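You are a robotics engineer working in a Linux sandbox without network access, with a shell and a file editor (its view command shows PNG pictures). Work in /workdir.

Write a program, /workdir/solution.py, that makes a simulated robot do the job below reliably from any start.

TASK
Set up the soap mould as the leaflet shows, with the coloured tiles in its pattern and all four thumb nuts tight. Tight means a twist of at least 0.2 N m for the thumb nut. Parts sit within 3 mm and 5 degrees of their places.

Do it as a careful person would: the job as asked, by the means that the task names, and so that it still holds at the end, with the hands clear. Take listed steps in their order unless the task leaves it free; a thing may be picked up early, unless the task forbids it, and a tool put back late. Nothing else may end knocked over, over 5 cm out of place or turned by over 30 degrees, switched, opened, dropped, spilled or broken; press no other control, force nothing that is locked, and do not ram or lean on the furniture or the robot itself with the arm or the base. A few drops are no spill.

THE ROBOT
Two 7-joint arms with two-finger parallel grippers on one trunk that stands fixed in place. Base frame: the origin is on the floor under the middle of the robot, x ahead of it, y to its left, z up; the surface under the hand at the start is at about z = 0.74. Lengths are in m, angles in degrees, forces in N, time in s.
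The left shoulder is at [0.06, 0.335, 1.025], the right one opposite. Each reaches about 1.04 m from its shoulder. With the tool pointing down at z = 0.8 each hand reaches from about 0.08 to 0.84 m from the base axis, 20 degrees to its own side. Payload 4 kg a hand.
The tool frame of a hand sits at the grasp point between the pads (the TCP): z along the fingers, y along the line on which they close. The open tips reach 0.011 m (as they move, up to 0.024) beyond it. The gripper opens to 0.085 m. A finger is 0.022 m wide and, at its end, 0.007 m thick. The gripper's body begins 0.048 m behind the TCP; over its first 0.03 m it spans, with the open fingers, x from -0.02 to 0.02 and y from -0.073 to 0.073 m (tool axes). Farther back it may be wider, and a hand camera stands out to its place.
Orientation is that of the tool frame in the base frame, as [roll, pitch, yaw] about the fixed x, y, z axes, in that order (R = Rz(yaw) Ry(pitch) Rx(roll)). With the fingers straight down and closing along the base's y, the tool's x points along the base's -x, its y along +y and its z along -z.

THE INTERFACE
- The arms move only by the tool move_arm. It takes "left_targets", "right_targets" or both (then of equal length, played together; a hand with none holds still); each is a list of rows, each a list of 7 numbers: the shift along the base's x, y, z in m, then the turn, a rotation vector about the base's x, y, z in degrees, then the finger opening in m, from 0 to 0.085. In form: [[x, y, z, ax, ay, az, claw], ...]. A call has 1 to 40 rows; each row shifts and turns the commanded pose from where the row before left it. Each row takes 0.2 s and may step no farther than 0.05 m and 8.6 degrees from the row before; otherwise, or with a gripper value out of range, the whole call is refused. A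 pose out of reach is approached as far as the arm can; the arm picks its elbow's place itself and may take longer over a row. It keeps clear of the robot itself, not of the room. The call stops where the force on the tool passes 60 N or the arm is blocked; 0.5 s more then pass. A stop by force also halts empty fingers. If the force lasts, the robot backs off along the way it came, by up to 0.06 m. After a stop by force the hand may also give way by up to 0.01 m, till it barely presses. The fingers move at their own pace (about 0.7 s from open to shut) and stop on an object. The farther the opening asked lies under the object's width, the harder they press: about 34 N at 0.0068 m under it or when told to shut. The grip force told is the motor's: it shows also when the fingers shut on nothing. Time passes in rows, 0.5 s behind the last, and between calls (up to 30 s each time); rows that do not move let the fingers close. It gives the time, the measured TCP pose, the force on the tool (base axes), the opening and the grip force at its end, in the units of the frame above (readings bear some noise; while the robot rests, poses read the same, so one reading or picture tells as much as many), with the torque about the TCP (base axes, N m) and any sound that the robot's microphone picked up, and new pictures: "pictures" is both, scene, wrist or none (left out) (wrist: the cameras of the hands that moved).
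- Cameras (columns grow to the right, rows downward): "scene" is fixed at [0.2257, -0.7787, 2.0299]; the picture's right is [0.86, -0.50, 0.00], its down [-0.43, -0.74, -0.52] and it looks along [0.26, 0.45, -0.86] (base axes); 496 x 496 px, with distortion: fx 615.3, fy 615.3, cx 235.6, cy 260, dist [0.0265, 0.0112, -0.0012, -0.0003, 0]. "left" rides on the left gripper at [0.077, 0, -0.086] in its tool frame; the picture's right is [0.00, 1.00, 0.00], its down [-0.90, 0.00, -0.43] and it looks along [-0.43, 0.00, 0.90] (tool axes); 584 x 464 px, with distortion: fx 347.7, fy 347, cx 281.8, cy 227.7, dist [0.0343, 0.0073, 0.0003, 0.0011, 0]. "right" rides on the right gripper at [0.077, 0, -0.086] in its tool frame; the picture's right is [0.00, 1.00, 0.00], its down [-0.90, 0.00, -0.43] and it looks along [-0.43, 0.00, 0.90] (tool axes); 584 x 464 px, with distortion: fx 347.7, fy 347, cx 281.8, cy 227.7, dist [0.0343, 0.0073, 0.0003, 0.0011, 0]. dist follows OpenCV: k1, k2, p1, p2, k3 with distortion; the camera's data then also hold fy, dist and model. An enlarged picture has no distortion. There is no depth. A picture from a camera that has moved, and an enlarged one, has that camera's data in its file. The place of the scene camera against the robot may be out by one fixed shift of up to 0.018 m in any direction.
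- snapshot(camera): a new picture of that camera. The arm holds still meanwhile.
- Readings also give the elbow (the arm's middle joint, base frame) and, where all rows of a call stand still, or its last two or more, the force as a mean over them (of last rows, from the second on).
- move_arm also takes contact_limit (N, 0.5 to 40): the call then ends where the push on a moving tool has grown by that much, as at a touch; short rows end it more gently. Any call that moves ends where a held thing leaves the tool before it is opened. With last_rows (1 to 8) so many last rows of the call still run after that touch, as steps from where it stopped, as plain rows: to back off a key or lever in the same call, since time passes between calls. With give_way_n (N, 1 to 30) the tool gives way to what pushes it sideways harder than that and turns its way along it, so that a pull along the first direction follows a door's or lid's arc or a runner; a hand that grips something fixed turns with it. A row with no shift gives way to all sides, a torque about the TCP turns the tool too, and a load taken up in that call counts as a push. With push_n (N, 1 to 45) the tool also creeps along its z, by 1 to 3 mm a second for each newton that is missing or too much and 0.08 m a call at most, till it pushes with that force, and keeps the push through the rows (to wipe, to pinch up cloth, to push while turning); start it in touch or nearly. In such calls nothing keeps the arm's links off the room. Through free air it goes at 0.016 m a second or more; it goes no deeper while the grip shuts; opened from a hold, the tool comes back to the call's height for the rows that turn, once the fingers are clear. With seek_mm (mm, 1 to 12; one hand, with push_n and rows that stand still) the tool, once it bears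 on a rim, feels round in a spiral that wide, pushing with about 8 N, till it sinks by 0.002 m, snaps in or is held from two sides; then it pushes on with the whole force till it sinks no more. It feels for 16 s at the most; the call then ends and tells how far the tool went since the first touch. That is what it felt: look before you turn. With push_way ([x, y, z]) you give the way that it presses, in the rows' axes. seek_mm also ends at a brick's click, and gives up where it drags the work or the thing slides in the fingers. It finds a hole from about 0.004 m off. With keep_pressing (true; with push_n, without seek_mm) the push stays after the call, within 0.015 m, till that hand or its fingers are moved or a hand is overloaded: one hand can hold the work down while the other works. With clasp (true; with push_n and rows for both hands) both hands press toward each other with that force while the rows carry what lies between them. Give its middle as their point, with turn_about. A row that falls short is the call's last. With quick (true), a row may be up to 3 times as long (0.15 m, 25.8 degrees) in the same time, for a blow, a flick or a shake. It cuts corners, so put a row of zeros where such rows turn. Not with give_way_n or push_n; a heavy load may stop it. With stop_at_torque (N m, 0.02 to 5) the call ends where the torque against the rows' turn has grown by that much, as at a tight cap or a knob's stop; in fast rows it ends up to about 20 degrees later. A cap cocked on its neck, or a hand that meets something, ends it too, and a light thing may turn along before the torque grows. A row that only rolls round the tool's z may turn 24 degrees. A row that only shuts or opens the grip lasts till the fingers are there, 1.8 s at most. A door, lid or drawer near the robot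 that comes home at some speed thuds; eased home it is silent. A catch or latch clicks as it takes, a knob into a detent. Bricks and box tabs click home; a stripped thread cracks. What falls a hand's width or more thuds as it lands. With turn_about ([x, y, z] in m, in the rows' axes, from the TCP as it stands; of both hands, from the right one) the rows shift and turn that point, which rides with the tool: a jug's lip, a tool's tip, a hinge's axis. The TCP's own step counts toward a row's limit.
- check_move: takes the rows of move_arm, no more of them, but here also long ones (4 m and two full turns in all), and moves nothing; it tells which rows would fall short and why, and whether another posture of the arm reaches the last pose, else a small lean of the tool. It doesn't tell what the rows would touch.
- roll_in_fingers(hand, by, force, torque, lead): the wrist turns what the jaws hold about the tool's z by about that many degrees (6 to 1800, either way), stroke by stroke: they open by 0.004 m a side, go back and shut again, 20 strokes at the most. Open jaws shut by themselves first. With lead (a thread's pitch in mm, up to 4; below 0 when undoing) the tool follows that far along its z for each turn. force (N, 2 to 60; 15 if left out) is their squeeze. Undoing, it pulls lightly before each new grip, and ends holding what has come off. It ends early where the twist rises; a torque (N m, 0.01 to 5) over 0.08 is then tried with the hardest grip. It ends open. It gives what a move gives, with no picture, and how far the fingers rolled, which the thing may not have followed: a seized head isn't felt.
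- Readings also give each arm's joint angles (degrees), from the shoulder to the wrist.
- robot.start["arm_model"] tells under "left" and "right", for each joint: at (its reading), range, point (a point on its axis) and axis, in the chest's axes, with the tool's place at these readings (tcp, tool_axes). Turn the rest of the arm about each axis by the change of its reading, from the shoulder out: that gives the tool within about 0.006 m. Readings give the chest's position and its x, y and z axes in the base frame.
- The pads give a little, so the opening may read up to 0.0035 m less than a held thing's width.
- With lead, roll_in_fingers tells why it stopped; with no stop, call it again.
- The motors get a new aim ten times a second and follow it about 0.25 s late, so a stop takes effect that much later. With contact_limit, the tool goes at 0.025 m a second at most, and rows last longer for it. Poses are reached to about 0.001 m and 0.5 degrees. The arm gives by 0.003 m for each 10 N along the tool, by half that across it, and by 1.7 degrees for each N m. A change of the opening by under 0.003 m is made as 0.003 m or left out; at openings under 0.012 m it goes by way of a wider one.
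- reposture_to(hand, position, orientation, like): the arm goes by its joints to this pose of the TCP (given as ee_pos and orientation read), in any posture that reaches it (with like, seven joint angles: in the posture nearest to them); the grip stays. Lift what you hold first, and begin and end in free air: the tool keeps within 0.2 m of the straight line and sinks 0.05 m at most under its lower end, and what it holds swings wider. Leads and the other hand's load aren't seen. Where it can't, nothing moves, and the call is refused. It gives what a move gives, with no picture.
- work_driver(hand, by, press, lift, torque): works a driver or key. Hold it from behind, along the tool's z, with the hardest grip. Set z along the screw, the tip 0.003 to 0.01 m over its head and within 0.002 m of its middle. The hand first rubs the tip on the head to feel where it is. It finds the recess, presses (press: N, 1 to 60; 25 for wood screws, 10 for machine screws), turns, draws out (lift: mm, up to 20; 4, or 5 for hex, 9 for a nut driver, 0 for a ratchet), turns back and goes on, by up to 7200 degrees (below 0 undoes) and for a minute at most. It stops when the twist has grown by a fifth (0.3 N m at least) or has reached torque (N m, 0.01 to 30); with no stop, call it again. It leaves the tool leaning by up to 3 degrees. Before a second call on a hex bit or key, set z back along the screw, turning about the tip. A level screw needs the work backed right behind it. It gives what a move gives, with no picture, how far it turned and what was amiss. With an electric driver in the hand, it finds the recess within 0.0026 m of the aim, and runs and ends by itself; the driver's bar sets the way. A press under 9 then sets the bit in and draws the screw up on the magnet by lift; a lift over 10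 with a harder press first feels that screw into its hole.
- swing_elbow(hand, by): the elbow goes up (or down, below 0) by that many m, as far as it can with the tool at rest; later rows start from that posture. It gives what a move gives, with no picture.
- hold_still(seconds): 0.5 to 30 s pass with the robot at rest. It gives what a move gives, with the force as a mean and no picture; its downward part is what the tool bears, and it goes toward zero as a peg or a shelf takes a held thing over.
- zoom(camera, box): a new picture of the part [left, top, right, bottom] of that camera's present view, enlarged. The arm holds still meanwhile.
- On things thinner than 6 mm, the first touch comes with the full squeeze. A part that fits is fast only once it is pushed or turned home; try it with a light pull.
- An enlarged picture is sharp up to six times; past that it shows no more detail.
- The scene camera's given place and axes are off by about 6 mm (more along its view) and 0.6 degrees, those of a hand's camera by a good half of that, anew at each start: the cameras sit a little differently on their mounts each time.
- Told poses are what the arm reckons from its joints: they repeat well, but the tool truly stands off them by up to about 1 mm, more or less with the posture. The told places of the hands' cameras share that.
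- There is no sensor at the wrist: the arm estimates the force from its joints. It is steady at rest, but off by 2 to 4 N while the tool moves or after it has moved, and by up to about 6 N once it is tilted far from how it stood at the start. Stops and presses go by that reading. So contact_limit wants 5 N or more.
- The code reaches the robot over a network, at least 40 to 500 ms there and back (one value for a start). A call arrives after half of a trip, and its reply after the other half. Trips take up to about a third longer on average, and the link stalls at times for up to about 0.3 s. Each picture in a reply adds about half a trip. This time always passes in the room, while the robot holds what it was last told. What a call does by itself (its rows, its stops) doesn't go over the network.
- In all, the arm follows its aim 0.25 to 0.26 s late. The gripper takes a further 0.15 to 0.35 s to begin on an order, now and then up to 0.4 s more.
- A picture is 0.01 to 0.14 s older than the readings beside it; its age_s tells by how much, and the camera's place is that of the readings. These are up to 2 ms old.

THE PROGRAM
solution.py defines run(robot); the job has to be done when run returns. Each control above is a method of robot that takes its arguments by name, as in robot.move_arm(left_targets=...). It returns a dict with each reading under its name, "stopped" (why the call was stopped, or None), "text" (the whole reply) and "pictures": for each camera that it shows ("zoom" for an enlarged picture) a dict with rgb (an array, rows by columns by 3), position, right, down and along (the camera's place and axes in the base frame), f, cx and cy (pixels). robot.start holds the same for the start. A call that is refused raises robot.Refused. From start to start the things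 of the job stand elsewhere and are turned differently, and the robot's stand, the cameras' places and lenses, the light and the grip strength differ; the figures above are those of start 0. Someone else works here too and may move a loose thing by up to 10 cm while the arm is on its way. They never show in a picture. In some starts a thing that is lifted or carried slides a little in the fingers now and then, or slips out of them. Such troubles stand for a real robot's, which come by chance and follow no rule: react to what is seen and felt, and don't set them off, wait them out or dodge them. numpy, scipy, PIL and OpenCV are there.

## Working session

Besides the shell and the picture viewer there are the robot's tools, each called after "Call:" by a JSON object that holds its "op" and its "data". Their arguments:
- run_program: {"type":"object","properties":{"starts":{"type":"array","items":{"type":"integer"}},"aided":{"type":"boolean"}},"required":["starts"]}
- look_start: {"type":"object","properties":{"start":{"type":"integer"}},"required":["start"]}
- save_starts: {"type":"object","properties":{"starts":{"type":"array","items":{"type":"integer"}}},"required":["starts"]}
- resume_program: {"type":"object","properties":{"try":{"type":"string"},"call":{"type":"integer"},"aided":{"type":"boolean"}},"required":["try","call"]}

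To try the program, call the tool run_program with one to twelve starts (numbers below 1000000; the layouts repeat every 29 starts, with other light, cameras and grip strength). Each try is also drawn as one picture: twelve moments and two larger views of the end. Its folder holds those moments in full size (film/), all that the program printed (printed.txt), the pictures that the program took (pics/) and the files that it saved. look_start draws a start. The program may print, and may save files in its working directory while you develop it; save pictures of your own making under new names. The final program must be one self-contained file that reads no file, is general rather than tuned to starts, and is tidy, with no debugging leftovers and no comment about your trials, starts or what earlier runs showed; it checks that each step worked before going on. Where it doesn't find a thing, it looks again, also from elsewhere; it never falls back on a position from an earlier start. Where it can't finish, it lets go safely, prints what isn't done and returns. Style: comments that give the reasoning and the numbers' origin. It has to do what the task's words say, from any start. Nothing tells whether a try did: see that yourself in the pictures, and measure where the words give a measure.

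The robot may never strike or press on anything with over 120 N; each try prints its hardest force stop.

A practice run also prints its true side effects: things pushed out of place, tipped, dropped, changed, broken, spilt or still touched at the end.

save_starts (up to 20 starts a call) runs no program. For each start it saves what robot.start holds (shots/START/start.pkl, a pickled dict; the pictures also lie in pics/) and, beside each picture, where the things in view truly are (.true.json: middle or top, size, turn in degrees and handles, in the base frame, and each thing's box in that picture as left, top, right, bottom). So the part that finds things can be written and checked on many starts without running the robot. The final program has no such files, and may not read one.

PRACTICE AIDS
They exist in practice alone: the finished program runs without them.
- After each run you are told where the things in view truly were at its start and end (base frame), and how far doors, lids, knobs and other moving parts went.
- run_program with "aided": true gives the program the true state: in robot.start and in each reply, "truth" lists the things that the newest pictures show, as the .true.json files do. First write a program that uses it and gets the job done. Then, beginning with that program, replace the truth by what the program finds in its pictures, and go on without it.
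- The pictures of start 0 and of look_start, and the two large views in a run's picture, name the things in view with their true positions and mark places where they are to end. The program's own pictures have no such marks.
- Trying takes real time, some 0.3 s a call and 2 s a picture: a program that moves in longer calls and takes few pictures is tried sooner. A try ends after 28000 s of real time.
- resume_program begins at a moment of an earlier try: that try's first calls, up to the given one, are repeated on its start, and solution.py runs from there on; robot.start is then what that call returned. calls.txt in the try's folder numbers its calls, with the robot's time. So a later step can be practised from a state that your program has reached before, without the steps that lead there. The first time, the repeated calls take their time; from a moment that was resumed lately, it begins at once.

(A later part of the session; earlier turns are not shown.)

View /workdir/dev/v/a.png

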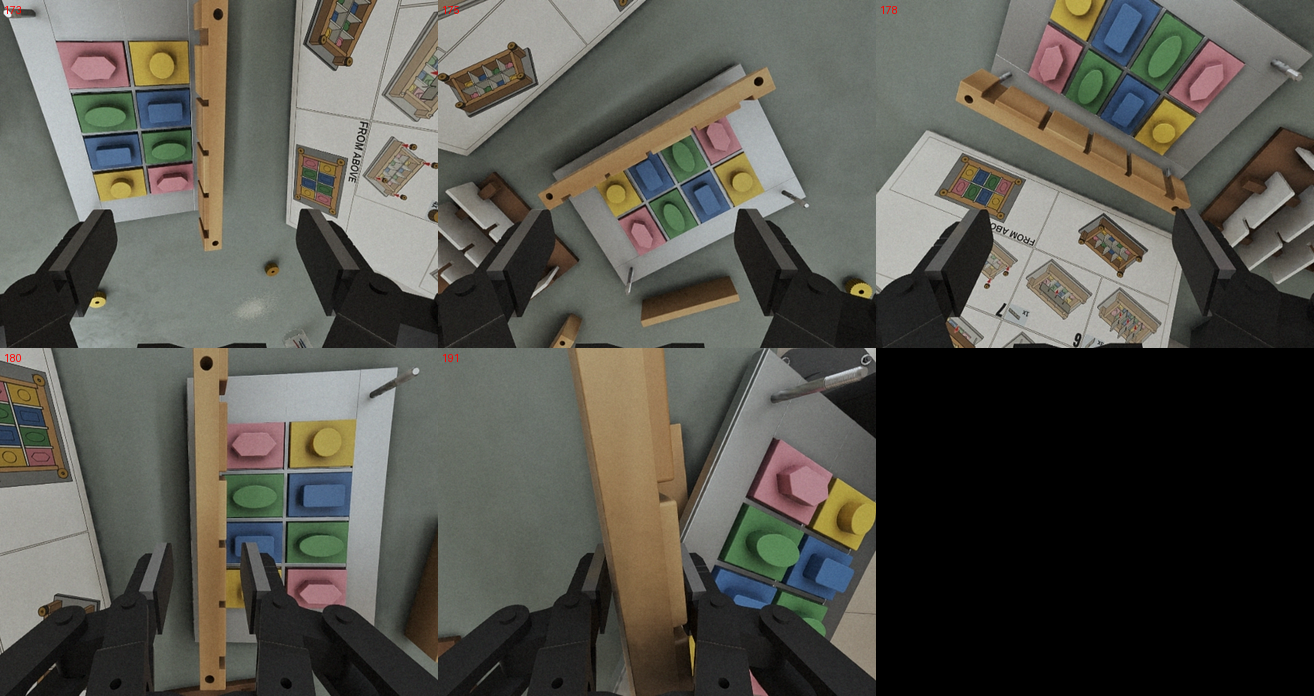

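```bash
cd /workdir && cat src/30_arm.py src/60_hands.py
```

```text
# -------------------------------------------------------------------- arms

POINT_DOWN = np.diag([-1.0, 1.0, -1.0])   # fingers down, camera on the robot's side
WRIST = 0.3095      # TCP to the wrist joint (arm model)
UPPER_ARM, FOREARM = 0.4208, 0.3143
WIDE_OPEN = 0.085
REACH = 0.722       # shoulder to wrist: 0.735 fully stretched, less a margin for the elbow
LENS = frame((0.077, 0, -0.086), unit(np.array([[0, 1, 0], [-0.9025, 0, -0.4307],
                                                [-0.4307, 0, 0.9025]])).T)


class Trouble(Exception):
    """A step did not work out; the text says how."""


class Gone(Trouble):
    """A part has slipped out of the fingers."""


def leaning(twist, lean=(0.0, 0.0)):
    """Tool axes: turned about the vertical, then the tips swung along lean (x, y; degrees)."""
    return turn(unit(np.array([lean[1], -lean[0], 0.0])), norm(lean)) @ turn("z", twist) @ POINT_DOWN


def twist_and_lean(T):
    z = T[:3, 2]
    lean = unit(z[:2]) * np.degrees(np.arccos(np.clip(-z[2], -1, 1)))
    return heading(POINT_DOWN @ leaning(0, lean).T @ T[:3, :3] @ POINT_DOWN), lean


def tip_depth(opening):
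    """How far the finger tips reach past the TCP: they swing on links of 57 mm."""
    return float(np.sqrt(57.15 ** 2 - (opening / MM / 2 - 5.9) ** 2) - 32.8) * MM


def hand_boxes(opening):
    """The hand in the tool frame: pads, their brackets and links, then body and camera."""
    w, tip = opening / MM / 2, tip_depth(opening) / MM
    fingers = [((-11, w, tip - 37.5), (11, w + 7, tip)),
               ((-10, w + 7, tip - 40), (10, w + 14, tip - 8)),
               ((-20, w, tip - 70), (20, w + 22, tip - 39)),
               ((-14, w + 22, tip - 95), (14, min(w + 50, 73), tip - 48))]
    return [*(box(np.multiply(a, (1, k, 1)), np.multiply(b, (1, k, 1))) for a, b in fingers for k in (1, -1)),
            box((-20, -50, -78), (20, 50, -48)), box((-50, -50, -310), (50, 50, -78)),
            box((45, -25, -200), (110, 25, -72))]


def pad_shape(opening):
    """The edges of the two pads that the hand's own camera shows."""
    shape = Shape(2)
    root = tip_depth(opening) / MM - 37.3
    for k in (-1, 1):
        inner, rubber, outer = k * (opening / MM / 2 + np.array([0, 1.55, 6.6]))
        for x, y in ((-11.1, inner), (10.8, rubber), (10.8, outer)):
            shape.line((x, y, root + 2), (x, y, root + 30))
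        # The tip is rounded: its outline lies 34.45 from the root.
        for x, z in ((10.8, root), (10.5, root + 34.45)):
            shape.line((x, rubber, z), (x, outer - k, z), step=0.5)
        shape.line((-9, inner, root), (9, inner, root))
    return shape


class Arm:
    """One arm: keeps the commanded pose (aim) and turns poses into rows."""

    def __init__(self, link, hand):
        self.link, self.hand = link, hand
        self.side = 1 if hand == "left" else -1
        self.shoulder = np.array(link.last["chest position"]) + (0.06, 0.335 * self.side, 0)
        self.home = frame((0.45, 0.6 * self.side, 1.0), leaning(120 * self.side))    # out of the other's way
        self.aim = self.pose
        self.claw = min(self.opening, WIDE_OPEN)
        self.mount = LENS                   # the camera in the tool frame
        self.table = np.zeros(3)            # the table's tone in this camera
        self.part = self.way = None         # what the hand holds, and with which grip
        self.held = None                    # the part's pose in the tool frame

    def reading(self, name):
        return np.array(self.link.last[f"{self.hand}_{name}"], float)

    @property
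    def pose(self):
        rot = Rotation.from_euler("xyz", self.reading("orientation"), degrees=True)
        return frame(self.reading("ee_pos"), rot.as_matrix())

    @property
    def opening(self):
        return float(self.reading("grip_width"))

    @property
    def load(self):
        """The boxes of what the hand holds, in the tool frame."""
        return [] if self.part is None else moved(self.held, [self.part.kind.hull])

    @property
    def wound_now(self):
        return -self.side * self.reading("joint angles")[6]

    def wrist(self, T):
        """Where T puts the wrist, from the shoulder: distance over the floor, bearing (rad), height."""
        x, y, z = T[:3, 3] - WRIST * T[:3, 2] - self.shoulder
        return np.array([np.hypot(x, y), np.arctan2(y, x), z])

    def with_wrist(self, place, rot):
        """The tool pose with these axes that has its wrist at a place."""
        r, bearing, z = place
        return frame(self.shoulder + (r * np.cos(bearing), r * np.sin(bearing), z) + WRIST * rot[:, 2], rot)

    def stretch(self, T):
        return norm(self.wrist(T)[::2])

    def posture(self, T):
        """The seven joint angles that give T with the elbow at its highest; the arms mirror each other."""
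        r, bearing, z = self.wrist(T)
        d, u, f = np.hypot(r, z), UPPER_ARM, FOREARM
        rise, bend = np.arccos(np.clip([(d * d + u * u - f * f) / (2 * d * u), (d * d - u * u - f * f) / (2 * u * f)], -1, 1))
        bearing, lift, bend = np.degrees([bearing, np.arctan2(r, z) - rise, bend])
        R = (turn("z", bearing) @ turn("y", lift + bend)).T @ T[:3, :3]
        roll, pitch, spin = np.degrees(np.arctan2([R[1, 2], norm(R[:2, 2]), -R[2, 1]], [R[0, 2], R[2, 2], R[2, 0]]))
        return np.array([-self.side * bearing, lift, 0, bend, self.side * roll, pitch, self.side * spin])

    def wound(self, T):
        """How far T winds the last joint, anticlockwise from the middle of its range."""
        return -self.side * self.posture(T)[6]

    def reaches(self, T, margin=1.0):
        """Whether T keeps a margin from the ends of the joints (6th: 117, 7th: 175 degrees).

        The upper arm must not stand upright, nor the hand in line with the forearm:
        through such poses the arm comes out in a posture that cannot be foreseen."""
        if self.stretch(T) > REACH + 0.008 * (1 - margin):
            return False
        _, lift, _, _, roll, pitch, spin = self.posture(T)
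        return (lift > 16 * margin and pitch * np.cos(np.radians(roll)) > 8 * margin
                and pitch < 116 - 6 * margin and abs(spin) < 175 - 30 * margin)

    def path(self, goals, step=0.045):
        """Tool poses, one for each row, through some goals.

        The wrist swings round the shoulder, so that the way stays within reach if its ends are."""
        poses, start, wound = [], self.aim, self.wound_now
        for goal in goals:
            (t0, l0), (t1, l1) = twist_and_lean(start), twist_and_lean(goal)
            w0, w1, spin = self.wrist(start), self.wrist(goal), wrap(t1 - t0)
            if abs(spin) > 12 or norm((goal - start)[:2, 3]) > 0.05:
                # Turn the way round that the last joint allows.
                need = self.wound(goal) - wound
                spin, wound = need + wrap(spin - need), wound + need
            # A lean that is the same within the hand at both ends turns with it: the load stays level.
            swept = spin * (norm(turn("z", spin)[:2, :2] @ l0 - l1) < 6)
            l1 = turn("z", -swept)[:2, :2] @ l1

            def at(k):
                lean = turn("z", k * swept)[:2, :2] @ (l0 + k * (l1 - l0))
                return self.with_wrist(w0 + k * (w1 - w0), leaning(t0 + k * spin, lean))

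            length = 8 * max(map(norm, np.diff([at(k / 8)[:3, 3] for k in range(9)], axis=0)))
            n = int(max(1, np.ceil(length / step), np.ceil((abs(spin) + norm(l1 - l0)) / 8)))
            poses += [at(k / n) for k in range(1, n + 1)]
            start = goal
        return poses

    def swept(self, goals):
        """The boxes of hand and load all along the way through some goals."""
        return [b for T in self.path(goals) or [self.aim] for b in moved(T, [*hand_boxes(0.05), *self.load])]

    def play(self, rows, **options):
        """Run rows; returns why the arm was stopped, or None."""
        for i in range(0, len(rows), 40):
            some = [[float(x) for x in row] for row in rows[i:i + 40]]
            reply = self.link.call("move_arm", **{f"{self.hand}_targets": some}, **options)
            stopped = reply["stopped"] or ("it fell short" if "out of reach" in reply["text"] else None)
            if stopped:
                self.aim = self.pose
                break
        # The thinnest part is 4 mm thick.
        if self.part is not None and self.claw == 0 and (self.opening < 2 * MM or "left the" in str(stopped)):
            part, self.part = self.part, None
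            part.pose, part.state = self.pose @ self.held, "fallen"
            raise Gone(f"the {part} slipped out of the {self.hand} hand")
        return stopped

    def go(self, *goals, claw=None, step=0.045, rest=0, **options):
        """Move through poses; returns why the arm was stopped, or None."""
        self.claw = self.claw if claw is None else claw
        rows = []
        for to in self.path(goals, step):
            spin = Rotation.from_matrix(to[:3, :3] @ self.aim[:3, :3].T).as_rotvec(degrees=True)
            rows.append([*(to[:3, 3] - self.aim[:3, 3]), *spin, self.claw])
            self.aim = to
        return self.play(rows + [[0, 0, 0, 0, 0, 0, self.claw]] * rest, **options)

    def settle(self, T, within=0.4 * MM):
        """Go to T and take off what the measured pose misses.

        The joints stick and slip by about 0.3 mm and 0.2 degrees in every move, so
        each further miss is taken off by a smaller share."""
        for gain in (1.0, 1.0, 0.6, 0.4):
            miss = T[:3, 3] - self.pose[:3, 3]
            spin = Rotation.from_matrix(T[:3, :3] @ self.pose[:3, :3].T).as_rotvec()
            note("settle", S(np.r_[miss, spin]))  #dev
            # A turn counts by what it does to the end of a board, 0.1 m away.
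            if max(norm(miss * (1, 1, 0.3)), 0.1 * norm(spin * (0.4, 0.4, 1))) < within:
                break
            rot = Rotation.from_rotvec(gain * spin).as_matrix()
            self.move(frame(self.aim[:3, 3] + gain * miss, rot @ self.aim[:3, :3]), rest=1)

    def move(self, *poses, **options):
        """Like go, for a way that ought to be free."""
        stopped = self.go(*poses, **options)
        if stopped:
            raise Trouble(f"the {self.hand} arm was stopped: {stopped}")

    def grip(self, opening):
        self.go(claw=opening, rest=1)

    def lift_elbow(self):
        """Left to itself, the elbow wanders to the side with every turn of the hand."""
        if abs(self.reading("joint angles")[2]) > 25:
            self.link.call("swing_elbow", hand=self.hand, by=0.3)
            note("elbow", self.reading("joint angles"), self.posture(self.pose))  #dev

    def untangle(self):
        """Go home by the joints if the arm is far from the posture that is planned with."""
        if np.abs(self.reading("joint angles") - self.posture(self.pose)).max() > 90:
            self.aim = self.pose
            self.go(self.with_wrist((0.45, self.wrist(self.pose)[1], 0.3), self.pose[:3, :3]))
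            angles = Rotation.from_matrix(self.home[:3, :3]).as_euler("xyz", degrees=True)
            self.link.call("reposture_to", hand=self.hand, position=self.home[:3, 3].tolist(),
                           orientation=angles.tolist(), like=self.posture(self.home).tolist())
            self.aim = self.pose

    def view(self, picture):
        fingers = moved(self.pose, hand_boxes(self.opening)[:8], 0.5 * MM)
        return View(picture, self.pose @ self.mount, fingers, self.table)

    def calibrate(self, views):
        """Find how the camera truly sits, from the open fingers in its views, and its colour cast.

        Returns whether the fingers were made out."""
        tools = [view.pose @ inv(self.mount) for view in views]
        own = [copy.copy(view) for view in views]
        for view in own:
            view.pose, view.fingers = self.mount, ()
        pads, fits = pad_shape(self.opening), []
        # The camera may be off by 10 mm across its view and by 20 mm along it. From far off
        # the fit takes one edge of a pad for the next, and then matches under half of them.
        for start in sorted(itertools.product((0, -7, 7), (0, -7, 7), (0, -9, 9, -18, 18)),
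                            key=lambda start: norm(np.multiply(start, (3, 3, 1)))):
            T = frame(LENS[:3, :3] @ start * MM)
            for doubt, wide in ((spread((9, 9, 14), 1.3), True), (spread(2, 1), True), (spread(2, 1), False)):
                T, share, _ = fit(own, pads, T, doubt, wide=wide)
            fits.append((share, T))
            if len(fits) > 2 and max(share for share, _ in fits) > 0.92:
                break
        share, T = max(fits, key=lambda f: f[0])
        if share < 0.75:
            return False
        self.mount = inv(T) @ self.mount
        for view, tool in zip(views, tools):
            view.pose = tool @ self.mount
        self.table = table_tone(views)
        for view in views:
            view.table = self.table
        note("calibrate", share, S(gap(LENS, self.mount)), self.table)  #dev
        return True

    def look(self):
        return self.view(self.link.call("snapshot", camera=self.hand)["pictures"][self.hand])

    def facing(self, point, rot, distance, row=0.0):
        """Tool pose whose camera sees a point from a distance, row degrees below the middle."""
        camera = rot @ LENS[:3, :3]
        ray = camera @ turn("x", -row) @ UP
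        return frame(np.asarray(point) - distance * ray - rot @ LENS[:3, 3], rot)


class Link:
    """The robot's calls, with the newest readings kept."""

    def __init__(self, robot):
        self.robot, self.last = robot, dict(robot.start)

    def call(self, name, **arguments):
        try:
            reply = getattr(self.robot, name)(**arguments)
        except self.robot.Refused as refusal:
            raise Trouble(f"{name} was refused: {refusal}") from None
        self.last.update(reply)
        return reply


# ---------------------------------------------------------------- handling

SWEEPS = ((0.6, 0.42), (0.5, 0.33), (0.66, 0.36))     # how far ahead the cameras aim, and from how far


class Hands(Planner):
    """Looking, taking and setting down."""

    def __init__(self, robot):
        link = Link(robot)
        super().__init__([Arm(link, hand) for hand in HANDS])

    def route(self, arm, goal):
        """Poses that lead up, over all parts, round the leaflet and down to a goal."""
        start, end = self.raised(arm.aim, arm.load), self.raised(goal, arm.load)
        routes = []
        # Where the direct way is no good, the arm draws in before it swings.
        for radius in (REACH, 0.62, 0.54, 0.46):
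            inner = [arm.with_wrist(np.minimum(arm.wrist(T), (radius, np.inf, np.inf)), T[:3, :3]) for T in (start, end)]
            # A hand that swings from one lean to another may dip on the way.
            dip = max(0.0, self.cruise - 0.012 - lowest(arm.swept([start, *inner, end])))
            poses = [start, *(shifted(T, UP * dip) for T in inner), end]
            poses = [T for T, before in zip([*poses, goal], [arm.aim, *poses]) if not np.allclose(T, before)]
            faults = (sum(not arm.reaches(T, 0.3) for T in arm.path(poses))
                      + 100 * (clearance(arm.swept(poses), self.card) < 6 * MM))
            routes.append((faults, poses))
            if not faults:
                break
        return min(routes, key=lambda route: route[0])[1]

    def travel(self, arm, goal, claw=None, alone=True):
        """Take a hand to a pose in free air; alone: the other arm makes way first."""
        if alone:
            self.park(self.other(arm))
        # In free air the measured pose is the true commanded one; the reckoned one drifts.
        arm.aim = arm.pose
        if claw is not None and self.raised(arm.aim)[2, 3] > arm.aim[2, 3] + 0.01:
            arm.move(self.raised(arm.aim))       # the fingers must not spread among the parts
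        arm.move(*self.route(arm, goal), claw=claw, rest=2)
        miss = gap(goal, arm.pose)
        if norm(miss[:3]) > 0.01 or norm(miss[3:]) > np.radians(5):
            raise Trouble(f"the {arm.hand} arm did not get to its goal")
        arm.lift_elbow()

    def park(self, arm):
        if norm(arm.pose[:3, 3] - arm.home[:3, 3]) > 0.015:
            self.travel(arm, arm.home, alone=False)

    def look_from(self, arm, pose):
        self.travel(arm, pose, WIDE_OPEN)
        return arm.look()

    def sweep(self, arm, x, distance):
        """Views of an arm's half of the table; the picture's long side lies along x."""
        rot = leaning(90 * arm.side, (0, -12 * arm.side))
        return [self.look_from(arm, arm.facing((x, y * arm.side, TABLE), rot, distance, -13.5))
                for y in (0.46, 0.23, 0.0)]

    def circle(self, point, distance, count=3):
        """Views of a point from several sides."""
        arm, poses = self.viewpoints(point, distance, count)
        return [self.look_from(arm, T) for T in poses]

    def inspect(self, part):
        """Measure how a part lies from close by; returns the views."""
        views = self.circle(part.middle, 0.26)
        T = self.locate(part, views, 0.03 + part.kind.size[0] / 2)
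        note("inspect", part, T is None or S(gap(part.pose, T)))  #dev
        part.pose, part.state = (part.pose, "moved") if T is None else (T, "known")
        return views

    def find_again(self, part):
        """Look for a part round where it was, all over the table and in the mould; returns close views of it."""
        spot = np.r_[part.middle[:2], TABLE]
        looks = [lambda: self.circle(spot, 0.38),
                 lambda: [view for arm in self.arms for view in self.sweep(arm, *SWEEPS[0])],
                 lambda: self.circle(self.base.middle, 0.3, 4),
                 lambda: [view for arm in self.arms for view in self.sweep(arm, *SWEEPS[1])]]
        for look in looks:
            views = look()
            if part.state == "fallen":
                self.review(views)
            if (T := self.locate(part, views, np.inf)) is not None:
                part.pose, part.state = T, "seen"
                views = self.inspect(part)
                if part.state == "known":
                    return views
        self.parts.remove(part)
        raise Trouble(f"the {part} is nowhere to be seen")

    def pick(self, arm, part, grip):
        note("===== pick", part, arm.hand, grip.lean, grip.proper, grip.width)  #dev
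        self.travel(arm, self.raised(part.pose @ grip.take), grip.opening)
        view, doubt = arm.look(), sliding(part.pose, 7, 3 * (part.kind is not NUT))
        # From afar it is easy to mistake which face of a side has the grooves.
        starts = [part.pose @ flip for flip in part.kind.flips if flip[2, 2] > 0 and (part.upright or flip[0, 0] > 0)]
        fits = [fit([view], part.kind.shape, T, doubt, self.screens(part)) for T in starts]
        best = np.argmax([share for _, share, _ in fits])
        T, share, _ = fits[best]
        note("sight", S(gap(part.pose, T)), [round(f[1], 2) for f in fits])  #dev
        if share < 0.7:
            part.state = "moved"
            raise Trouble(f"the {part} is no longer where it was")
        part.pose = T
        if best:
            raise Trouble(f"the {part} stands the other way round")
        self.close_on(arm, part, grip, UP)
        arm.move(shifted(arm.aim, UP * 0.02), step=0.01)

    def close_on(self, arm, part, grip, back):
        """Go in on a part, against the direction back, and grip it."""
        def give_up(why):
            arm.aim = arm.pose
            arm.grip(grip.opening)
            arm.move(shifted(arm.aim, back * 0.06))
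            self.misses.append(tool)
            part.state = part.state if part.state == "held" else "moved"
            raise Trouble(f"the {part} could not be gripped: {why}")

        tool = part.pose @ grip.take
        arm.aim = arm.pose
        arm.move(shifted(tool, back * 0.035), rest=2)
        arm.go(shifted(tool, arm.aim[:3, 3] - arm.pose[:3, 3]), contact_limit=10)
        if norm(arm.pose[:3, 3] - tool[:3, 3]) > 5 * MM:
            give_up("the fingers met something")
        if grip.height < 6 * MM:
            # So little stands proud that the tips must scrape what it lies on; they swing down as they close.
            # Beside a part that rests on others, they must not get deep enough to catch those.
            arm.go(shifted(arm.aim, -UP * (0.002 if levelled(part.kind, part.pose)[1] else 0.006)), step=0.0015, contact_limit=7)
            arm.aim = arm.pose
            arm.move(shifted(arm.aim, UP * (tip_depth(grip.width) - tip_depth(grip.opening))), rest=1)
        arm.grip(0.0)
        miss = gap(tool, arm.pose)
        note("grip", arm.opening, S(miss))  #dev
        if abs(arm.opening - grip.width) > 2 * MM:
            give_up("it is not between the fingers")
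        part.state = "held"
        # The pads centre and square the part; only a miss along their faces remains.
        arm.part, arm.way, arm.held = part, grip, inv(grip.tool @ frame(miss[:3] * (1, 0, 1)))

    def let_go(self, arm, opening, back=UP):
        part, arm.part = arm.part, None
        part.pose = arm.pose @ arm.held
        arm.grip(opening)
        arm.aim = arm.pose
        arm.move(self.raised(shifted(arm.aim, back * 0.06)), rest=1)

    def set_down(self, arm, pose):
        """Stand the held part at a free spot. It is let go only when the table bears it."""
        part, tool = arm.part, pose @ inv(arm.held)
        note("set down", part, pose[:3, 3], heading(pose))  #dev
        self.travel(arm, self.raised(tool, arm.load))
        arm.move(shifted(tool, UP * 0.025))
        arm.go(shifted(tool, -UP * 0.006), step=0.003, contact_limit=8)
        note("touch", S(gap(tool, arm.pose)))  #dev
        self.let_go(arm, arm.way.opening)
        T, share, _ = fit([arm.look()], part.kind.shape, pose, sliding(pose, 6, 4), self.screens(part))
        note("stands", S(gap(pose, T)), share)  #dev
        part.pose, part.state = T, "known" if share > 0.7 else "fallen"

    def set_aside(self, arm, ways=()):
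        pose, _ = self.spot(arm, arm.part, arm.way, ways)
        if pose is None:
            raise Trouble(f"there is no free spot for the {arm.part}")
        self.set_down(arm, pose)

    def relay(self, part, ways, keep_free=()):
        """Move a part to a spot from which one of the ways (cost, arm, grip) can take it."""
        options = self.any_grips(part)
        for _ in range(6):
            best = self.best_pick(part, options)
            if best is None:
                break
            _, arm, grip = best
            pose, serves = self.spot(arm, part, grip, ways, keep_free)
            if serves:
                self.pick(arm, part, grip)
                return self.set_down(arm, pose)
            options = [way for way in options if way[2] is not grip or way[1] is not arm]
        # A neighbour may stand too close for the fingers; then that one has to make way.
        around = moved(part.pose, [part.kind.hull], 0.03)
        neighbours = [p for p in self.loose(part) if not keep_free and clearance(p.bulk, around) < 0]
        for other in sorted(neighbours, key=lambda p: (self.best_pick(part, options, None, p) or (np.inf,))[0]):
            if self.best_pick(other, self.any_grips(other)):
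                return self.relay(other, (), around)
        part.state = "moved"        # perhaps it does not lie as was thought
        raise Trouble(f"no hand can bring the {part} to where it is needed")

    def hand_over(self, giver):
        """Pass a part that is held the wrong way up to the other hand, which takes it by its top."""
        part, taker = giver.part, self.other(giver)
        pose, grip = self.meeting(part.kind, giver, giver.way)
        self.travel(giver, pose @ inv(giver.held))
        part.pose = giver.pose @ giver.held
        back = part.pose[:3, 2]
        self.travel(taker, shifted(part.pose @ grip.tool, back * 0.07), grip.opening, alone=False)
        giver.move(rest=1)
        T, share, _ = fit([taker.look()], part.kind.shape, part.pose, spread(4, 3),
                          moved(giver.pose, hand_boxes(giver.opening), MM))
        note("offered", S(gap(part.pose, T)), share)  #dev
        if share > 0.7:
            part.pose = T
        self.close_on(taker, part, grip, back)
        self.let_go(giver, giver.way.width + 8 * MM, -giver.pose[:3, 2])
        self.park(giver)
        return taker
```

```bash
cd /workdir && cat src/70_job.py
```

```text
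# --------------------------------------------------------------------- job

# Little sideways moves (mm, along and across the part) that feel for a pocket, a stud or a groove.
RING = [(1.6, 0), (0, 1.6), (-1.6, 0), (0, -1.6), (1.6, 0), (0, 0)]
CROSS = [(0, 1.5), (0, 0), (2.2, 0), (-2.2, 0), (0, 0), (0, -1.2), (0, 0)]
LINE = [(2.2, 0), (-2.2, 0), (0, 0)]
# Height over its seat at which a part meets the mould, how far aside it is landed, how it feels.
# A board that lands beside its grooves bears on both sides and is levelled by that.
ENTRY = {SIDE: (50.3, 0, RING), END: (40, -2.5, CROSS), SHORT: (40, -2.5, CROSS), LONG: (40, 0, LINE),
         **{kind: (3, 0, RING) for kind in TILES.values()}}
SEAT = 14.7     # the deck as the boards feel it; the pockets are 3 deep


class Slot:
    """A place on the base for one part; its seats are the ways round in which that may sit."""

    def __init__(self, kind, x, y, z, yaws):
        self.kind, self.part, self.done = kind, None, False
        self.tries = 0      # how often a part was brought to it
        self.rolled = 0     # degrees that a nut has been turned by
        self.seats = [flat(x * MM, y * MM, z * MM, yaw) for yaw in yaws]

    def __str__(self):
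        x, y = self.seats[0][:2, 3] / MM
        return f"{self.kind.name} at ({x:.0f}, {y:.0f}) mm on the base"


def slots(pattern):
    """All places in the order of the leaflet's steps."""
    return [*(Slot(TILES[colour], x, y, SEAT - 3, (90, -90)) for colour, (x, y) in zip(pattern, POCKETS)),
            Slot(SIDE, 0, 70, SEAT, [180]), Slot(SIDE, 0, -70, SEAT, [0]),
            *(Slot(END, x, 0, SEAT, (90, -90)) for x, width in GROOVES if width > 10),
            *(Slot(SHORT, x, 0, SEAT, (90, -90)) for x, width in GROOVES if width < 10),
            Slot(LONG, 0, 0, SEAT, (0, 180)),
            *(Slot(NUT, x, y, SEAT + 40, range(0, 360, 90)) for x, y in STUDS)]


class Job(Hands):

    def survey(self):
        views = []
        for arm in self.arms:
            for sweep in SWEEPS:
                if arm.calibrate(more := self.sweep(arm, *sweep)):
                    views += more
                    break
            else:
                raise Trouble(f"the {arm.hand} camera shows nothing clearly")
        self.read_leaflet()
        missing = self.take_stock(views)
        for arm, sweep in itertools.product(self.arms, SWEEPS[1:]):
            if missing:
                note("missing", [kind.name for kind in missing])  #dev
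                more = self.sweep(arm, *sweep)
                views += more
                missing = self.take_stock(more)
        if BASE in missing or RACK in missing:
            raise Trouble("the base or the rack is nowhere to be seen")
        self.map_ground(views)

    def read_leaflet(self):
        for place in ((0.62, -0.1, 1.08), (0.6, 0.08, 1.1), (0.68, -0.2, 1.06), (0.58, 0.0, 1.02)):
            view = self.look_from(self.arms[1], frame(place, leaning(0, (30, 0))))
            card = find_card(view)
            pattern = card is not None and read_pattern(view, card)
            if pattern:
                self.card, self.slots = moved(card, CARD), slots(pattern)
                return
        raise Trouble("the leaflet cannot be read")

    def sight_base(self, views, hidden=()):
        """Measure the base anew in some views; the parts on it count as well.

        A camera misjudges distance by up to 3 mm. The base is kept on the table, and the
        pose that is returned, with that error, serves for judging the same views."""
        loose = [b for p in self.loose() for b in p.solids]
        T, share, count = fit(views, self.mould(), self.base.pose, spread((3, 3, 2), (0, 0, 1)), [*hidden, *loose])
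        note("base", S(gap(self.base.pose, T)), share, count)  #dev
        if share < 0.6:
            self.base.state = "moved"
            raise Trouble("the base is no longer where it was")
        self.set_base(flat(*T[:2, 3], TABLE, heading(T)))
        return T

    def find_base(self):
        """Look for the base round where it was: by its colour, then by its edges alone."""
        views, old, mould = self.circle(self.base.middle, 0.4), self.base.pose, self.mould()
        masks = self.masks(BASE, views, self.base, *(p for p in self.parts if p.seat is not None))
        found = propose(masks, BASE.outline, np.eye(3), lambda points: self.inland(points) > 0)
        # The base looks the same both ways round, and it cannot have turned that far.
        starts = [T @ flat(0, 0, 0, 180 * round(heading(inv(T) @ old) / 180)) for T, _ in found[:3]]
        starts += [old @ flat(x, y, 0, yaw) for x, y, yaw in itertools.product(*[(0, -0.06, 0.06)] * 2, (0, -16, 16))]
        for T in starts:
            for mm, degrees in ((35, 9), (6, 2)):
                T, share, _ = fit(views, mould, T, spread((mm, mm, 0), (0, 0, degrees)))
            note("base?", S(gap(old, T)), share)  #dev
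            if share > 0.7:
                self.set_base(T)
                self.base.state = "known"
                return
        raise Trouble("the base is nowhere to be seen")

    def slide_base(self):
        """Slide the base by two of its studs until the hands can work all over it."""
        slide = self.best_slide()
        if slide is None:
            raise Trouble("there is no room to slide the base nearer")
        shift, tools, swept, in_way = slide
        note("===== slide", shift, [str(p) for p in in_way])  #dev
        if in_way:
            return self.relay(in_way[0], (), swept)
        holds, hands = [inv(self.base.pose) @ tool for tool in tools], []
        try:
            for arm, hold in zip(self.arms, holds):
                self.travel(arm, self.raised(self.base.pose @ hold), STUD + 2 * PLAY, alone=not hands)
                self.sight_base([arm.look()], hands)
                arm.aim = arm.pose
                arm.go(self.base.pose @ hold, contact_limit=10)
                arm.grip(0.0)
                note("stud", arm.opening, S(gap(self.base.pose @ hold, arm.pose)))  #dev
                if abs(arm.opening - STUD) > 2 * MM:
                    raise Trouble("the stud is not between the fingers")
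                hands += moved(arm.pose, hand_boxes(STUD))
            # The base slides at about 8 N; much more means that it has met something.
            start, n = arm.pose, int(np.ceil(norm(shift) / 0.004))
            for count in np.diff([*range(0, n, 40), n]):
                rows = [[*map(float, shift / n), 0, 0, 0, 0.0]] * count
                if arm.link.call("move_arm", left_targets=rows, right_targets=rows, contact_limit=25)["stopped"]:
                    break
            self.set_base(shifted(self.base.pose, (arm.pose - start)[:3, 3] * (1, 1, 0)))
            note("slid", (arm.pose - start)[:3, 3] * 1e3, [a.reading("contact_force") for a in self.arms])  #dev
        finally:
            for arm in self.arms:
                arm.aim = arm.pose
                arm.grip(STUD + 2 * PLAY)
            for arm in self.arms:
                arm.move(self.raised(shifted(arm.pose, UP * 0.06)))
        self.park(self.arms[0])
        self.sight_base([arm.look()])

    def advance(self, slot):
        """Take the next step toward filling a slot."""
        if slot.part is not None:
            return self.tighten(slot)
        # What has fallen on the base has to go first.
        deck = moved(self.base.pose, [box((-128, -88, 0), (128, 88, 200))])
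        on_base = [p for p in self.loose() if clearance(p.solids, deck) < 0]
        loose = [p for p in on_base or self.loose() if p.kind is slot.kind]
        if on_base and not loose:
            return self.relay(on_base[0], ())
        if not loose:
            return self.parts.append(Part(slot.kind, self.rack.pose, "moved"))
        loose.sort(key=lambda p: norm(p.middle - self.base.middle))
        ways = self.fitting_grips(loose[0], slot)
        if on_base and not ways:
            return self.relay(loose[0], ())
        if self.shortfall(self.base.pose) > 0.008 and (slot.kind is NUT or not ways):
            return self.slide_base()
        if not ways:
            raise Trouble("no hand has room at the seat")
        picks = [(self.best_pick(p, ways) if p.upright else None, p) for p in loose]
        best, part = min(picks, key=lambda pick: (pick[0] or (1000 + (not pick[1].upright),))[0])
        if part.state == "seen" and (part.kind is END or not part.upright or levelled(part.kind, part.pose)[1]):
            return self.inspect(part)
        if not part.upright:
            passing = self.passing_grips(part, slot)
            best = self.best_pick(part, passing)
            if best is None:
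                return self.relay(part, passing)
        elif best is None:
            return self.relay(part, ways)
        _, arm, grip = best
        self.pick(arm, part, grip)
        if not grip.proper:
            arm = self.hand_over(arm)
        effort, seat = self.fitting(arm, part, arm.way, slot)
        if effort == np.inf:
            return self.set_aside(arm, ways)
        slot.tries += 1
        if part.kind is NUT:
            self.set_on_stud(arm, seat)
        else:
            self.insert(arm, seat, 1.0 if slot.tries % 2 else 1.6)
        self.let_go(arm, arm.way.width + 10 * MM)
        part.state = "fallen"       # until it is seen to sit right
        if part.kind is not NUT and not self.confirm(arm, part, seat):
            raise Trouble(f"the {part} does not sit right")
        self.count_in(slot, part, seat)

    def count_in(self, slot, part, seat):
        part.seat, part.pose, part.state = seat, self.base.pose @ seat, "known"
        slot.part, slot.done = part, part.kind is not NUT

    def height(self, arm, seat):
        """How high the held part is over its seat."""
        return (inv(self.base.pose @ seat) @ arm.pose @ arm.held)[2, 3]

    def gauge(self, arm, view, doubt):
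        """The held part's pose in the tool frame, as a view shows it."""
        T = arm.pose @ arm.held
        seen, share, _ = fit([view], arm.part.kind.shape, T, doubt)
        note("in hand", S(gap(T, seen)), share)  #dev
        return inv(arm.pose) @ seen if share > 0.6 else arm.held

    def hover(self, arm, seat, height, aside=0.0):
        """Look at seat and part from above, then hold the part still over the seat."""
        self.travel(arm, self.raised(self.base.pose @ seat @ inv(arm.held), arm.load))
        view = arm.look()
        if arm.part.kind.tile:
            # A round boss may squeeze along the pads, and any part may have slid down in them.
            arm.held = self.gauge(arm, view, spread((6, 0.5, 9), (0, 5, 3)))
        elif arm.part.kind is NUT:
            # The camera cannot tell the one from the other, but the first is good for 2 mm only.
            slid = self.gauge(arm, view, spread((0, 0, 12), 0))
            arm.held = slid if gap(arm.held, slid)[2] < -2.6 * MM else self.gauge(arm, view, spread((4, 4, 0), 0))
        self.sight_base([view], moved(arm.pose, arm.load, 2 * MM))
        arm.aim = arm.pose
        arm.settle(self.base.pose @ seat @ frame((0, aside * MM, height)) @ inv(arm.held))

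    def lower(self, arm, seat, height, step, limit):
        """Go down till the held part is at a height over its seat; returns whether it met something."""
        return bool(arm.go(shifted(arm.aim, UP * (height - self.height(arm, seat))), step=step, contact_limit=limit))

    def insert(self, arm, seat, width):
        """Bring the held tile or board down into its seat, feeling for it; it stays in the fingers.

        width: a factor on the sideways moves."""
        kind = arm.part.kind
        entry, aside, pattern = ENTRY[kind]
        entry *= MM
        # A part that has slid hangs lower than reckoned, by up to 16 mm.
        self.hover(arm, seat, entry + 0.018, aside)
        over = arm.aim
        touched = self.lower(arm, seat, entry - 0.0035, 0.0015, 7)
        slid = max(0.0, self.height(arm, seat) - entry)
        note("land", touched, (self.height(arm, seat) - entry) * 1e3, arm.reading("contact_force"))  #dev
        # The arm gives 0.3 mm for each N: 2.5 mm too deep keep it pressing with about 8 N.
        middle = frame((*over[:2, 3], arm.aim[2, 3] - 0.0025 * touched), over[:3, :3])
        axes = (self.base.pose @ seat)[:3, :3]
        arm.go(middle, *(shifted(middle, axes @ (width * x, width * y - aside, -1.5 * (k + 1) / len(pattern)) * MM)
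                         for k, (x, y) in enumerate(pattern)), step=0.0011)
        note("swept", (self.height(arm, seat) - entry) * 1e3, (arm.pose[2, 3] - arm.aim[2, 3]) * 1e3, arm.reading("contact_force"))  #dev
        if kind.tile:
            return
        touched = self.lower(arm, seat, 0.004, 0.004, 10) or self.lower(arm, seat, -0.004, 0.0015, 10)
        note("bottom", touched, self.height(arm, seat) * 1e3, arm.reading("contact_force"))  #dev
        # A board that is held up at one end tips in the fingers, and stops 15 mm high or more.
        if self.height(arm, seat) - slid > 0.009:
            raise Trouble(f"the {kind.name} does not go in")
        if kind in (SIDE, END):
            # The play is taken out outward, which leaves the most room for what comes between.
            outward = self.base.pose[:3, :3] @ unit(seat[:3, 3] * (1, 1, 0))
            arm.go(shifted(arm.aim, outward * 0.0018 + UP * 0.003 * (not touched)), step=0.001)

    def set_on_stud(self, arm, seat):
        """Bring the held nut down to the start of the thread; it stays in the fingers."""
        def is_on():
            # The nut meets the stud's tip 10 mm over its seat, and the thread at 6 mm.
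            # It may have slid down between the pads, or been driven up by the push.
            arm.held = self.gauge(arm, arm.look(), spread((0, 0, 12), 0))
            note("nut at", self.height(arm, seat) * 1e3, S(gap(self.base.pose @ seat @ inv(arm.held), arm.pose)))  #dev
            return self.height(arm, seat) < 7.8 * MM

        self.hover(arm, seat, 0.024)
        self.lower(arm, seat, 0.003, 0.0015, 7)
        if not is_on():
            arm.go(rest=1, push_n=8, seek_mm=4)
            if not is_on():
                raise Trouble("the nut does not go on")

    def sits(self, views, part, seat):
        """Whether some views show a part in its seat, well within the 3 mm and 5 degrees allowed."""
        place = self.sight_base(views, moved(self.base.pose @ seat, [part.kind.hull], 3 * MM)) @ seat
        doubt = spread(2, 2 * (part.kind is not NUT))
        T, share, count = fit(views, part.kind.shape, place, doubt, self.screens(part), wide=False)
        note("seated", part, S(gap(place, T)), share, count)  #dev
        # Even a board with one end up on the rim matches with three quarters of its edges.
        return share > (0.75 if part.kind.tile else 0.85) and (np.abs(gap(place, T)) < spread(2.3, 3)).all()

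    def confirm(self, arm, part, seat):
        """See whether a part that was just let go sits right."""
        place = self.base.pose @ seat
        middle, views = put(place, part.kind.hull[0][:3, 3]), [arm.look()]
        if not part.kind.tile:
            # The camera has looked along the board; its height shows only from aside.
            across = unit(np.cross(views[0].eye - middle, UP))
            poses = sorted(self.lookouts(arm, middle, 0.26), key=lambda T: abs(arm.wound(T) - arm.wound_now) / 4000
                           - min(0.12, abs(((T @ LENS)[:3, 3] - middle) @ across)))
            views += [self.look_from(arm, T) for T in poses[:1]]
        return self.sits(views, part, seat) or self.sits(self.circle(middle, 0.26), part, seat)

    def wring(self, arm, tool):
        """Turn a nut on with the hardest grip; returns whether it proved tight.

        The wrist's torque reading swings by about 0.1 N m, so a single stop at 0.3 proves
        little, but three do. The last strokes go on until the pads slip or 0.45 is read."""
        def stroke(limit):
            arm.aim = arm.pose
            arm.move(tool, rest=1)
            arm.grip(0.0)
            stopped = arm.go(*(tool @ frame(rot=turn("z", a)) for a in range(3, 37, 3)), stop_at_torque=limit)
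            arm.grip(NUT.width + 2 * PLAY)
            note("stroke", limit, bool(stopped))  #dev
            return bool(stopped)

        stops = []
        while stops.count(True) < 3:
            stops.append(stroke(0.3))
            if stops.count(False) == 3:
                return False
        for _ in range(3):
            stroke(0.45)
        return True

    def tighten(self, slot):
        """Turn a nut that stands on its stud down until it is tight."""
        nut = slot.part
        ways = self.fitting_grips(nut, slot)
        if not ways:
            raise Trouble("no hand has room at the nut")
        _, arm, grip = ways[0]
        nut.seat = self.fitting(arm, nut, grip, slot)[1]
        note("===== tighten", arm.hand)  #dev
        self.travel(arm, self.raised(self.base.pose @ nut.seat @ grip.tool), grip.opening)
        self.sight_base([arm.look()], grown(nut.bulk, 5 * MM))
        try:
            self.close_on(arm, nut, grip, UP)
        except Trouble:
            slot.part, nut.seat, nut.state = None, None, "fallen"
            raise
        arm.part, nut.state = None, "known"
        tool, tight = nut.pose @ grip.tool, False
        arm.grip(grip.opening)
        for _ in range(6):
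            # The hand follows the thread down by up to 2.5 mm, and its tips must stay off the side.
            arm.aim = arm.pose
            arm.settle(frame(tool[:3, 3] + 0.0025 * UP, leaning(twist_and_lean(arm.pose)[0])), 0.6 * MM)
            reply = arm.link.call("roll_in_fingers", hand=arm.hand, by=900, force=15, torque=0.25, lead=1.0)
            slot.rolled += reply["fingers rolled"]
            note("rolled", reply["fingers rolled"], bool(reply["stopped"]), S(gap(tool, arm.pose)))  #dev
            # It takes six turns; after that a weak grip may slip without the rise being felt.
            if (reply["stopped"] or slot.rolled > 2400) and (tight := self.wring(arm, tool)):
                break
        arm.aim = arm.pose
        arm.move(self.raised(shifted(arm.aim, UP * 0.06)), rest=1)
        slot.done = self.confirm(arm, nut, nut.seat) and tight
        if not slot.done:
            raise Trouble("the nut is not tight yet")

    def recover(self):
        """Empty the hands, and find what is not where it was."""
        for arm in self.arms:
            arm.untangle()
            if arm.part is not None:
                self.set_aside(arm)
        if self.base.state == "moved":
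            self.find_base()
        while lost := [p for p in self.parts if p.state in ("moved", "fallen")]:
            self.check_seats(lost[0], self.find_again(lost[0]))

    def check_seats(self, part, views):
        """Count a part as fitted if it has dropped right into a place for it."""
        for slot in self.vacant(part.kind):
            seat = min(slot.seats, key=lambda seat: norm(gap(self.base.pose @ seat, part.pose)[3:]))
            off = inv(self.base.pose @ seat) @ part.pose
            # A nut that stands less than 8 mm over its seat is on the thread.
            if off[2, 2] > 0.97 and norm(off[:2, 3]) < 0.02 and (
                    norm(off[:2, 3]) < 4 * MM and off[2, 3] < 8 * MM if part.kind is NUT else self.sits(views, part, seat)):
                return self.count_in(slot, part, seat)

    def fill(self, slot):
        troubles = 0
        for _ in range(30):
            try:
                self.recover()
                if slot.done:
                    return
                self.advance(slot)
            except Trouble as trouble:
                print(f"{slot}: {trouble}")
                note("TROUBLE", trouble)  #dev
                troubles += 1
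            if troubles > 9:
                break
        raise Trouble(f"the {slot} could not be fitted")

    def finish(self):
        """Leave the hands empty and clear of the work."""
        for arm in self.arms:
            with contextlib.suppress(Trouble):
                if arm.part is not None:
                    self.set_aside(arm)
            with contextlib.suppress(Trouble):
                if arm.part is not None:
                    arm.go(shifted(arm.pose, -UP * 0.3), step=0.005, contact_limit=8)
                    self.let_go(arm, arm.way.opening)
            with contextlib.suppress(Trouble):
                self.park(arm)


def run(robot):
    job = Job(robot)
    try:
        job.survey()
        for slot in job.slots:
            checkpoint(job)  #dev
            job.fill(slot)
        print("The mould is set up and its nuts are tight.")
    except Trouble as trouble:
        print(f"Given up: {trouble}.")
        print("Not done:", "; ".join(str(slot) for slot in job.slots if not slot.done) or "all of it")
    finally:
        job.finish()
```

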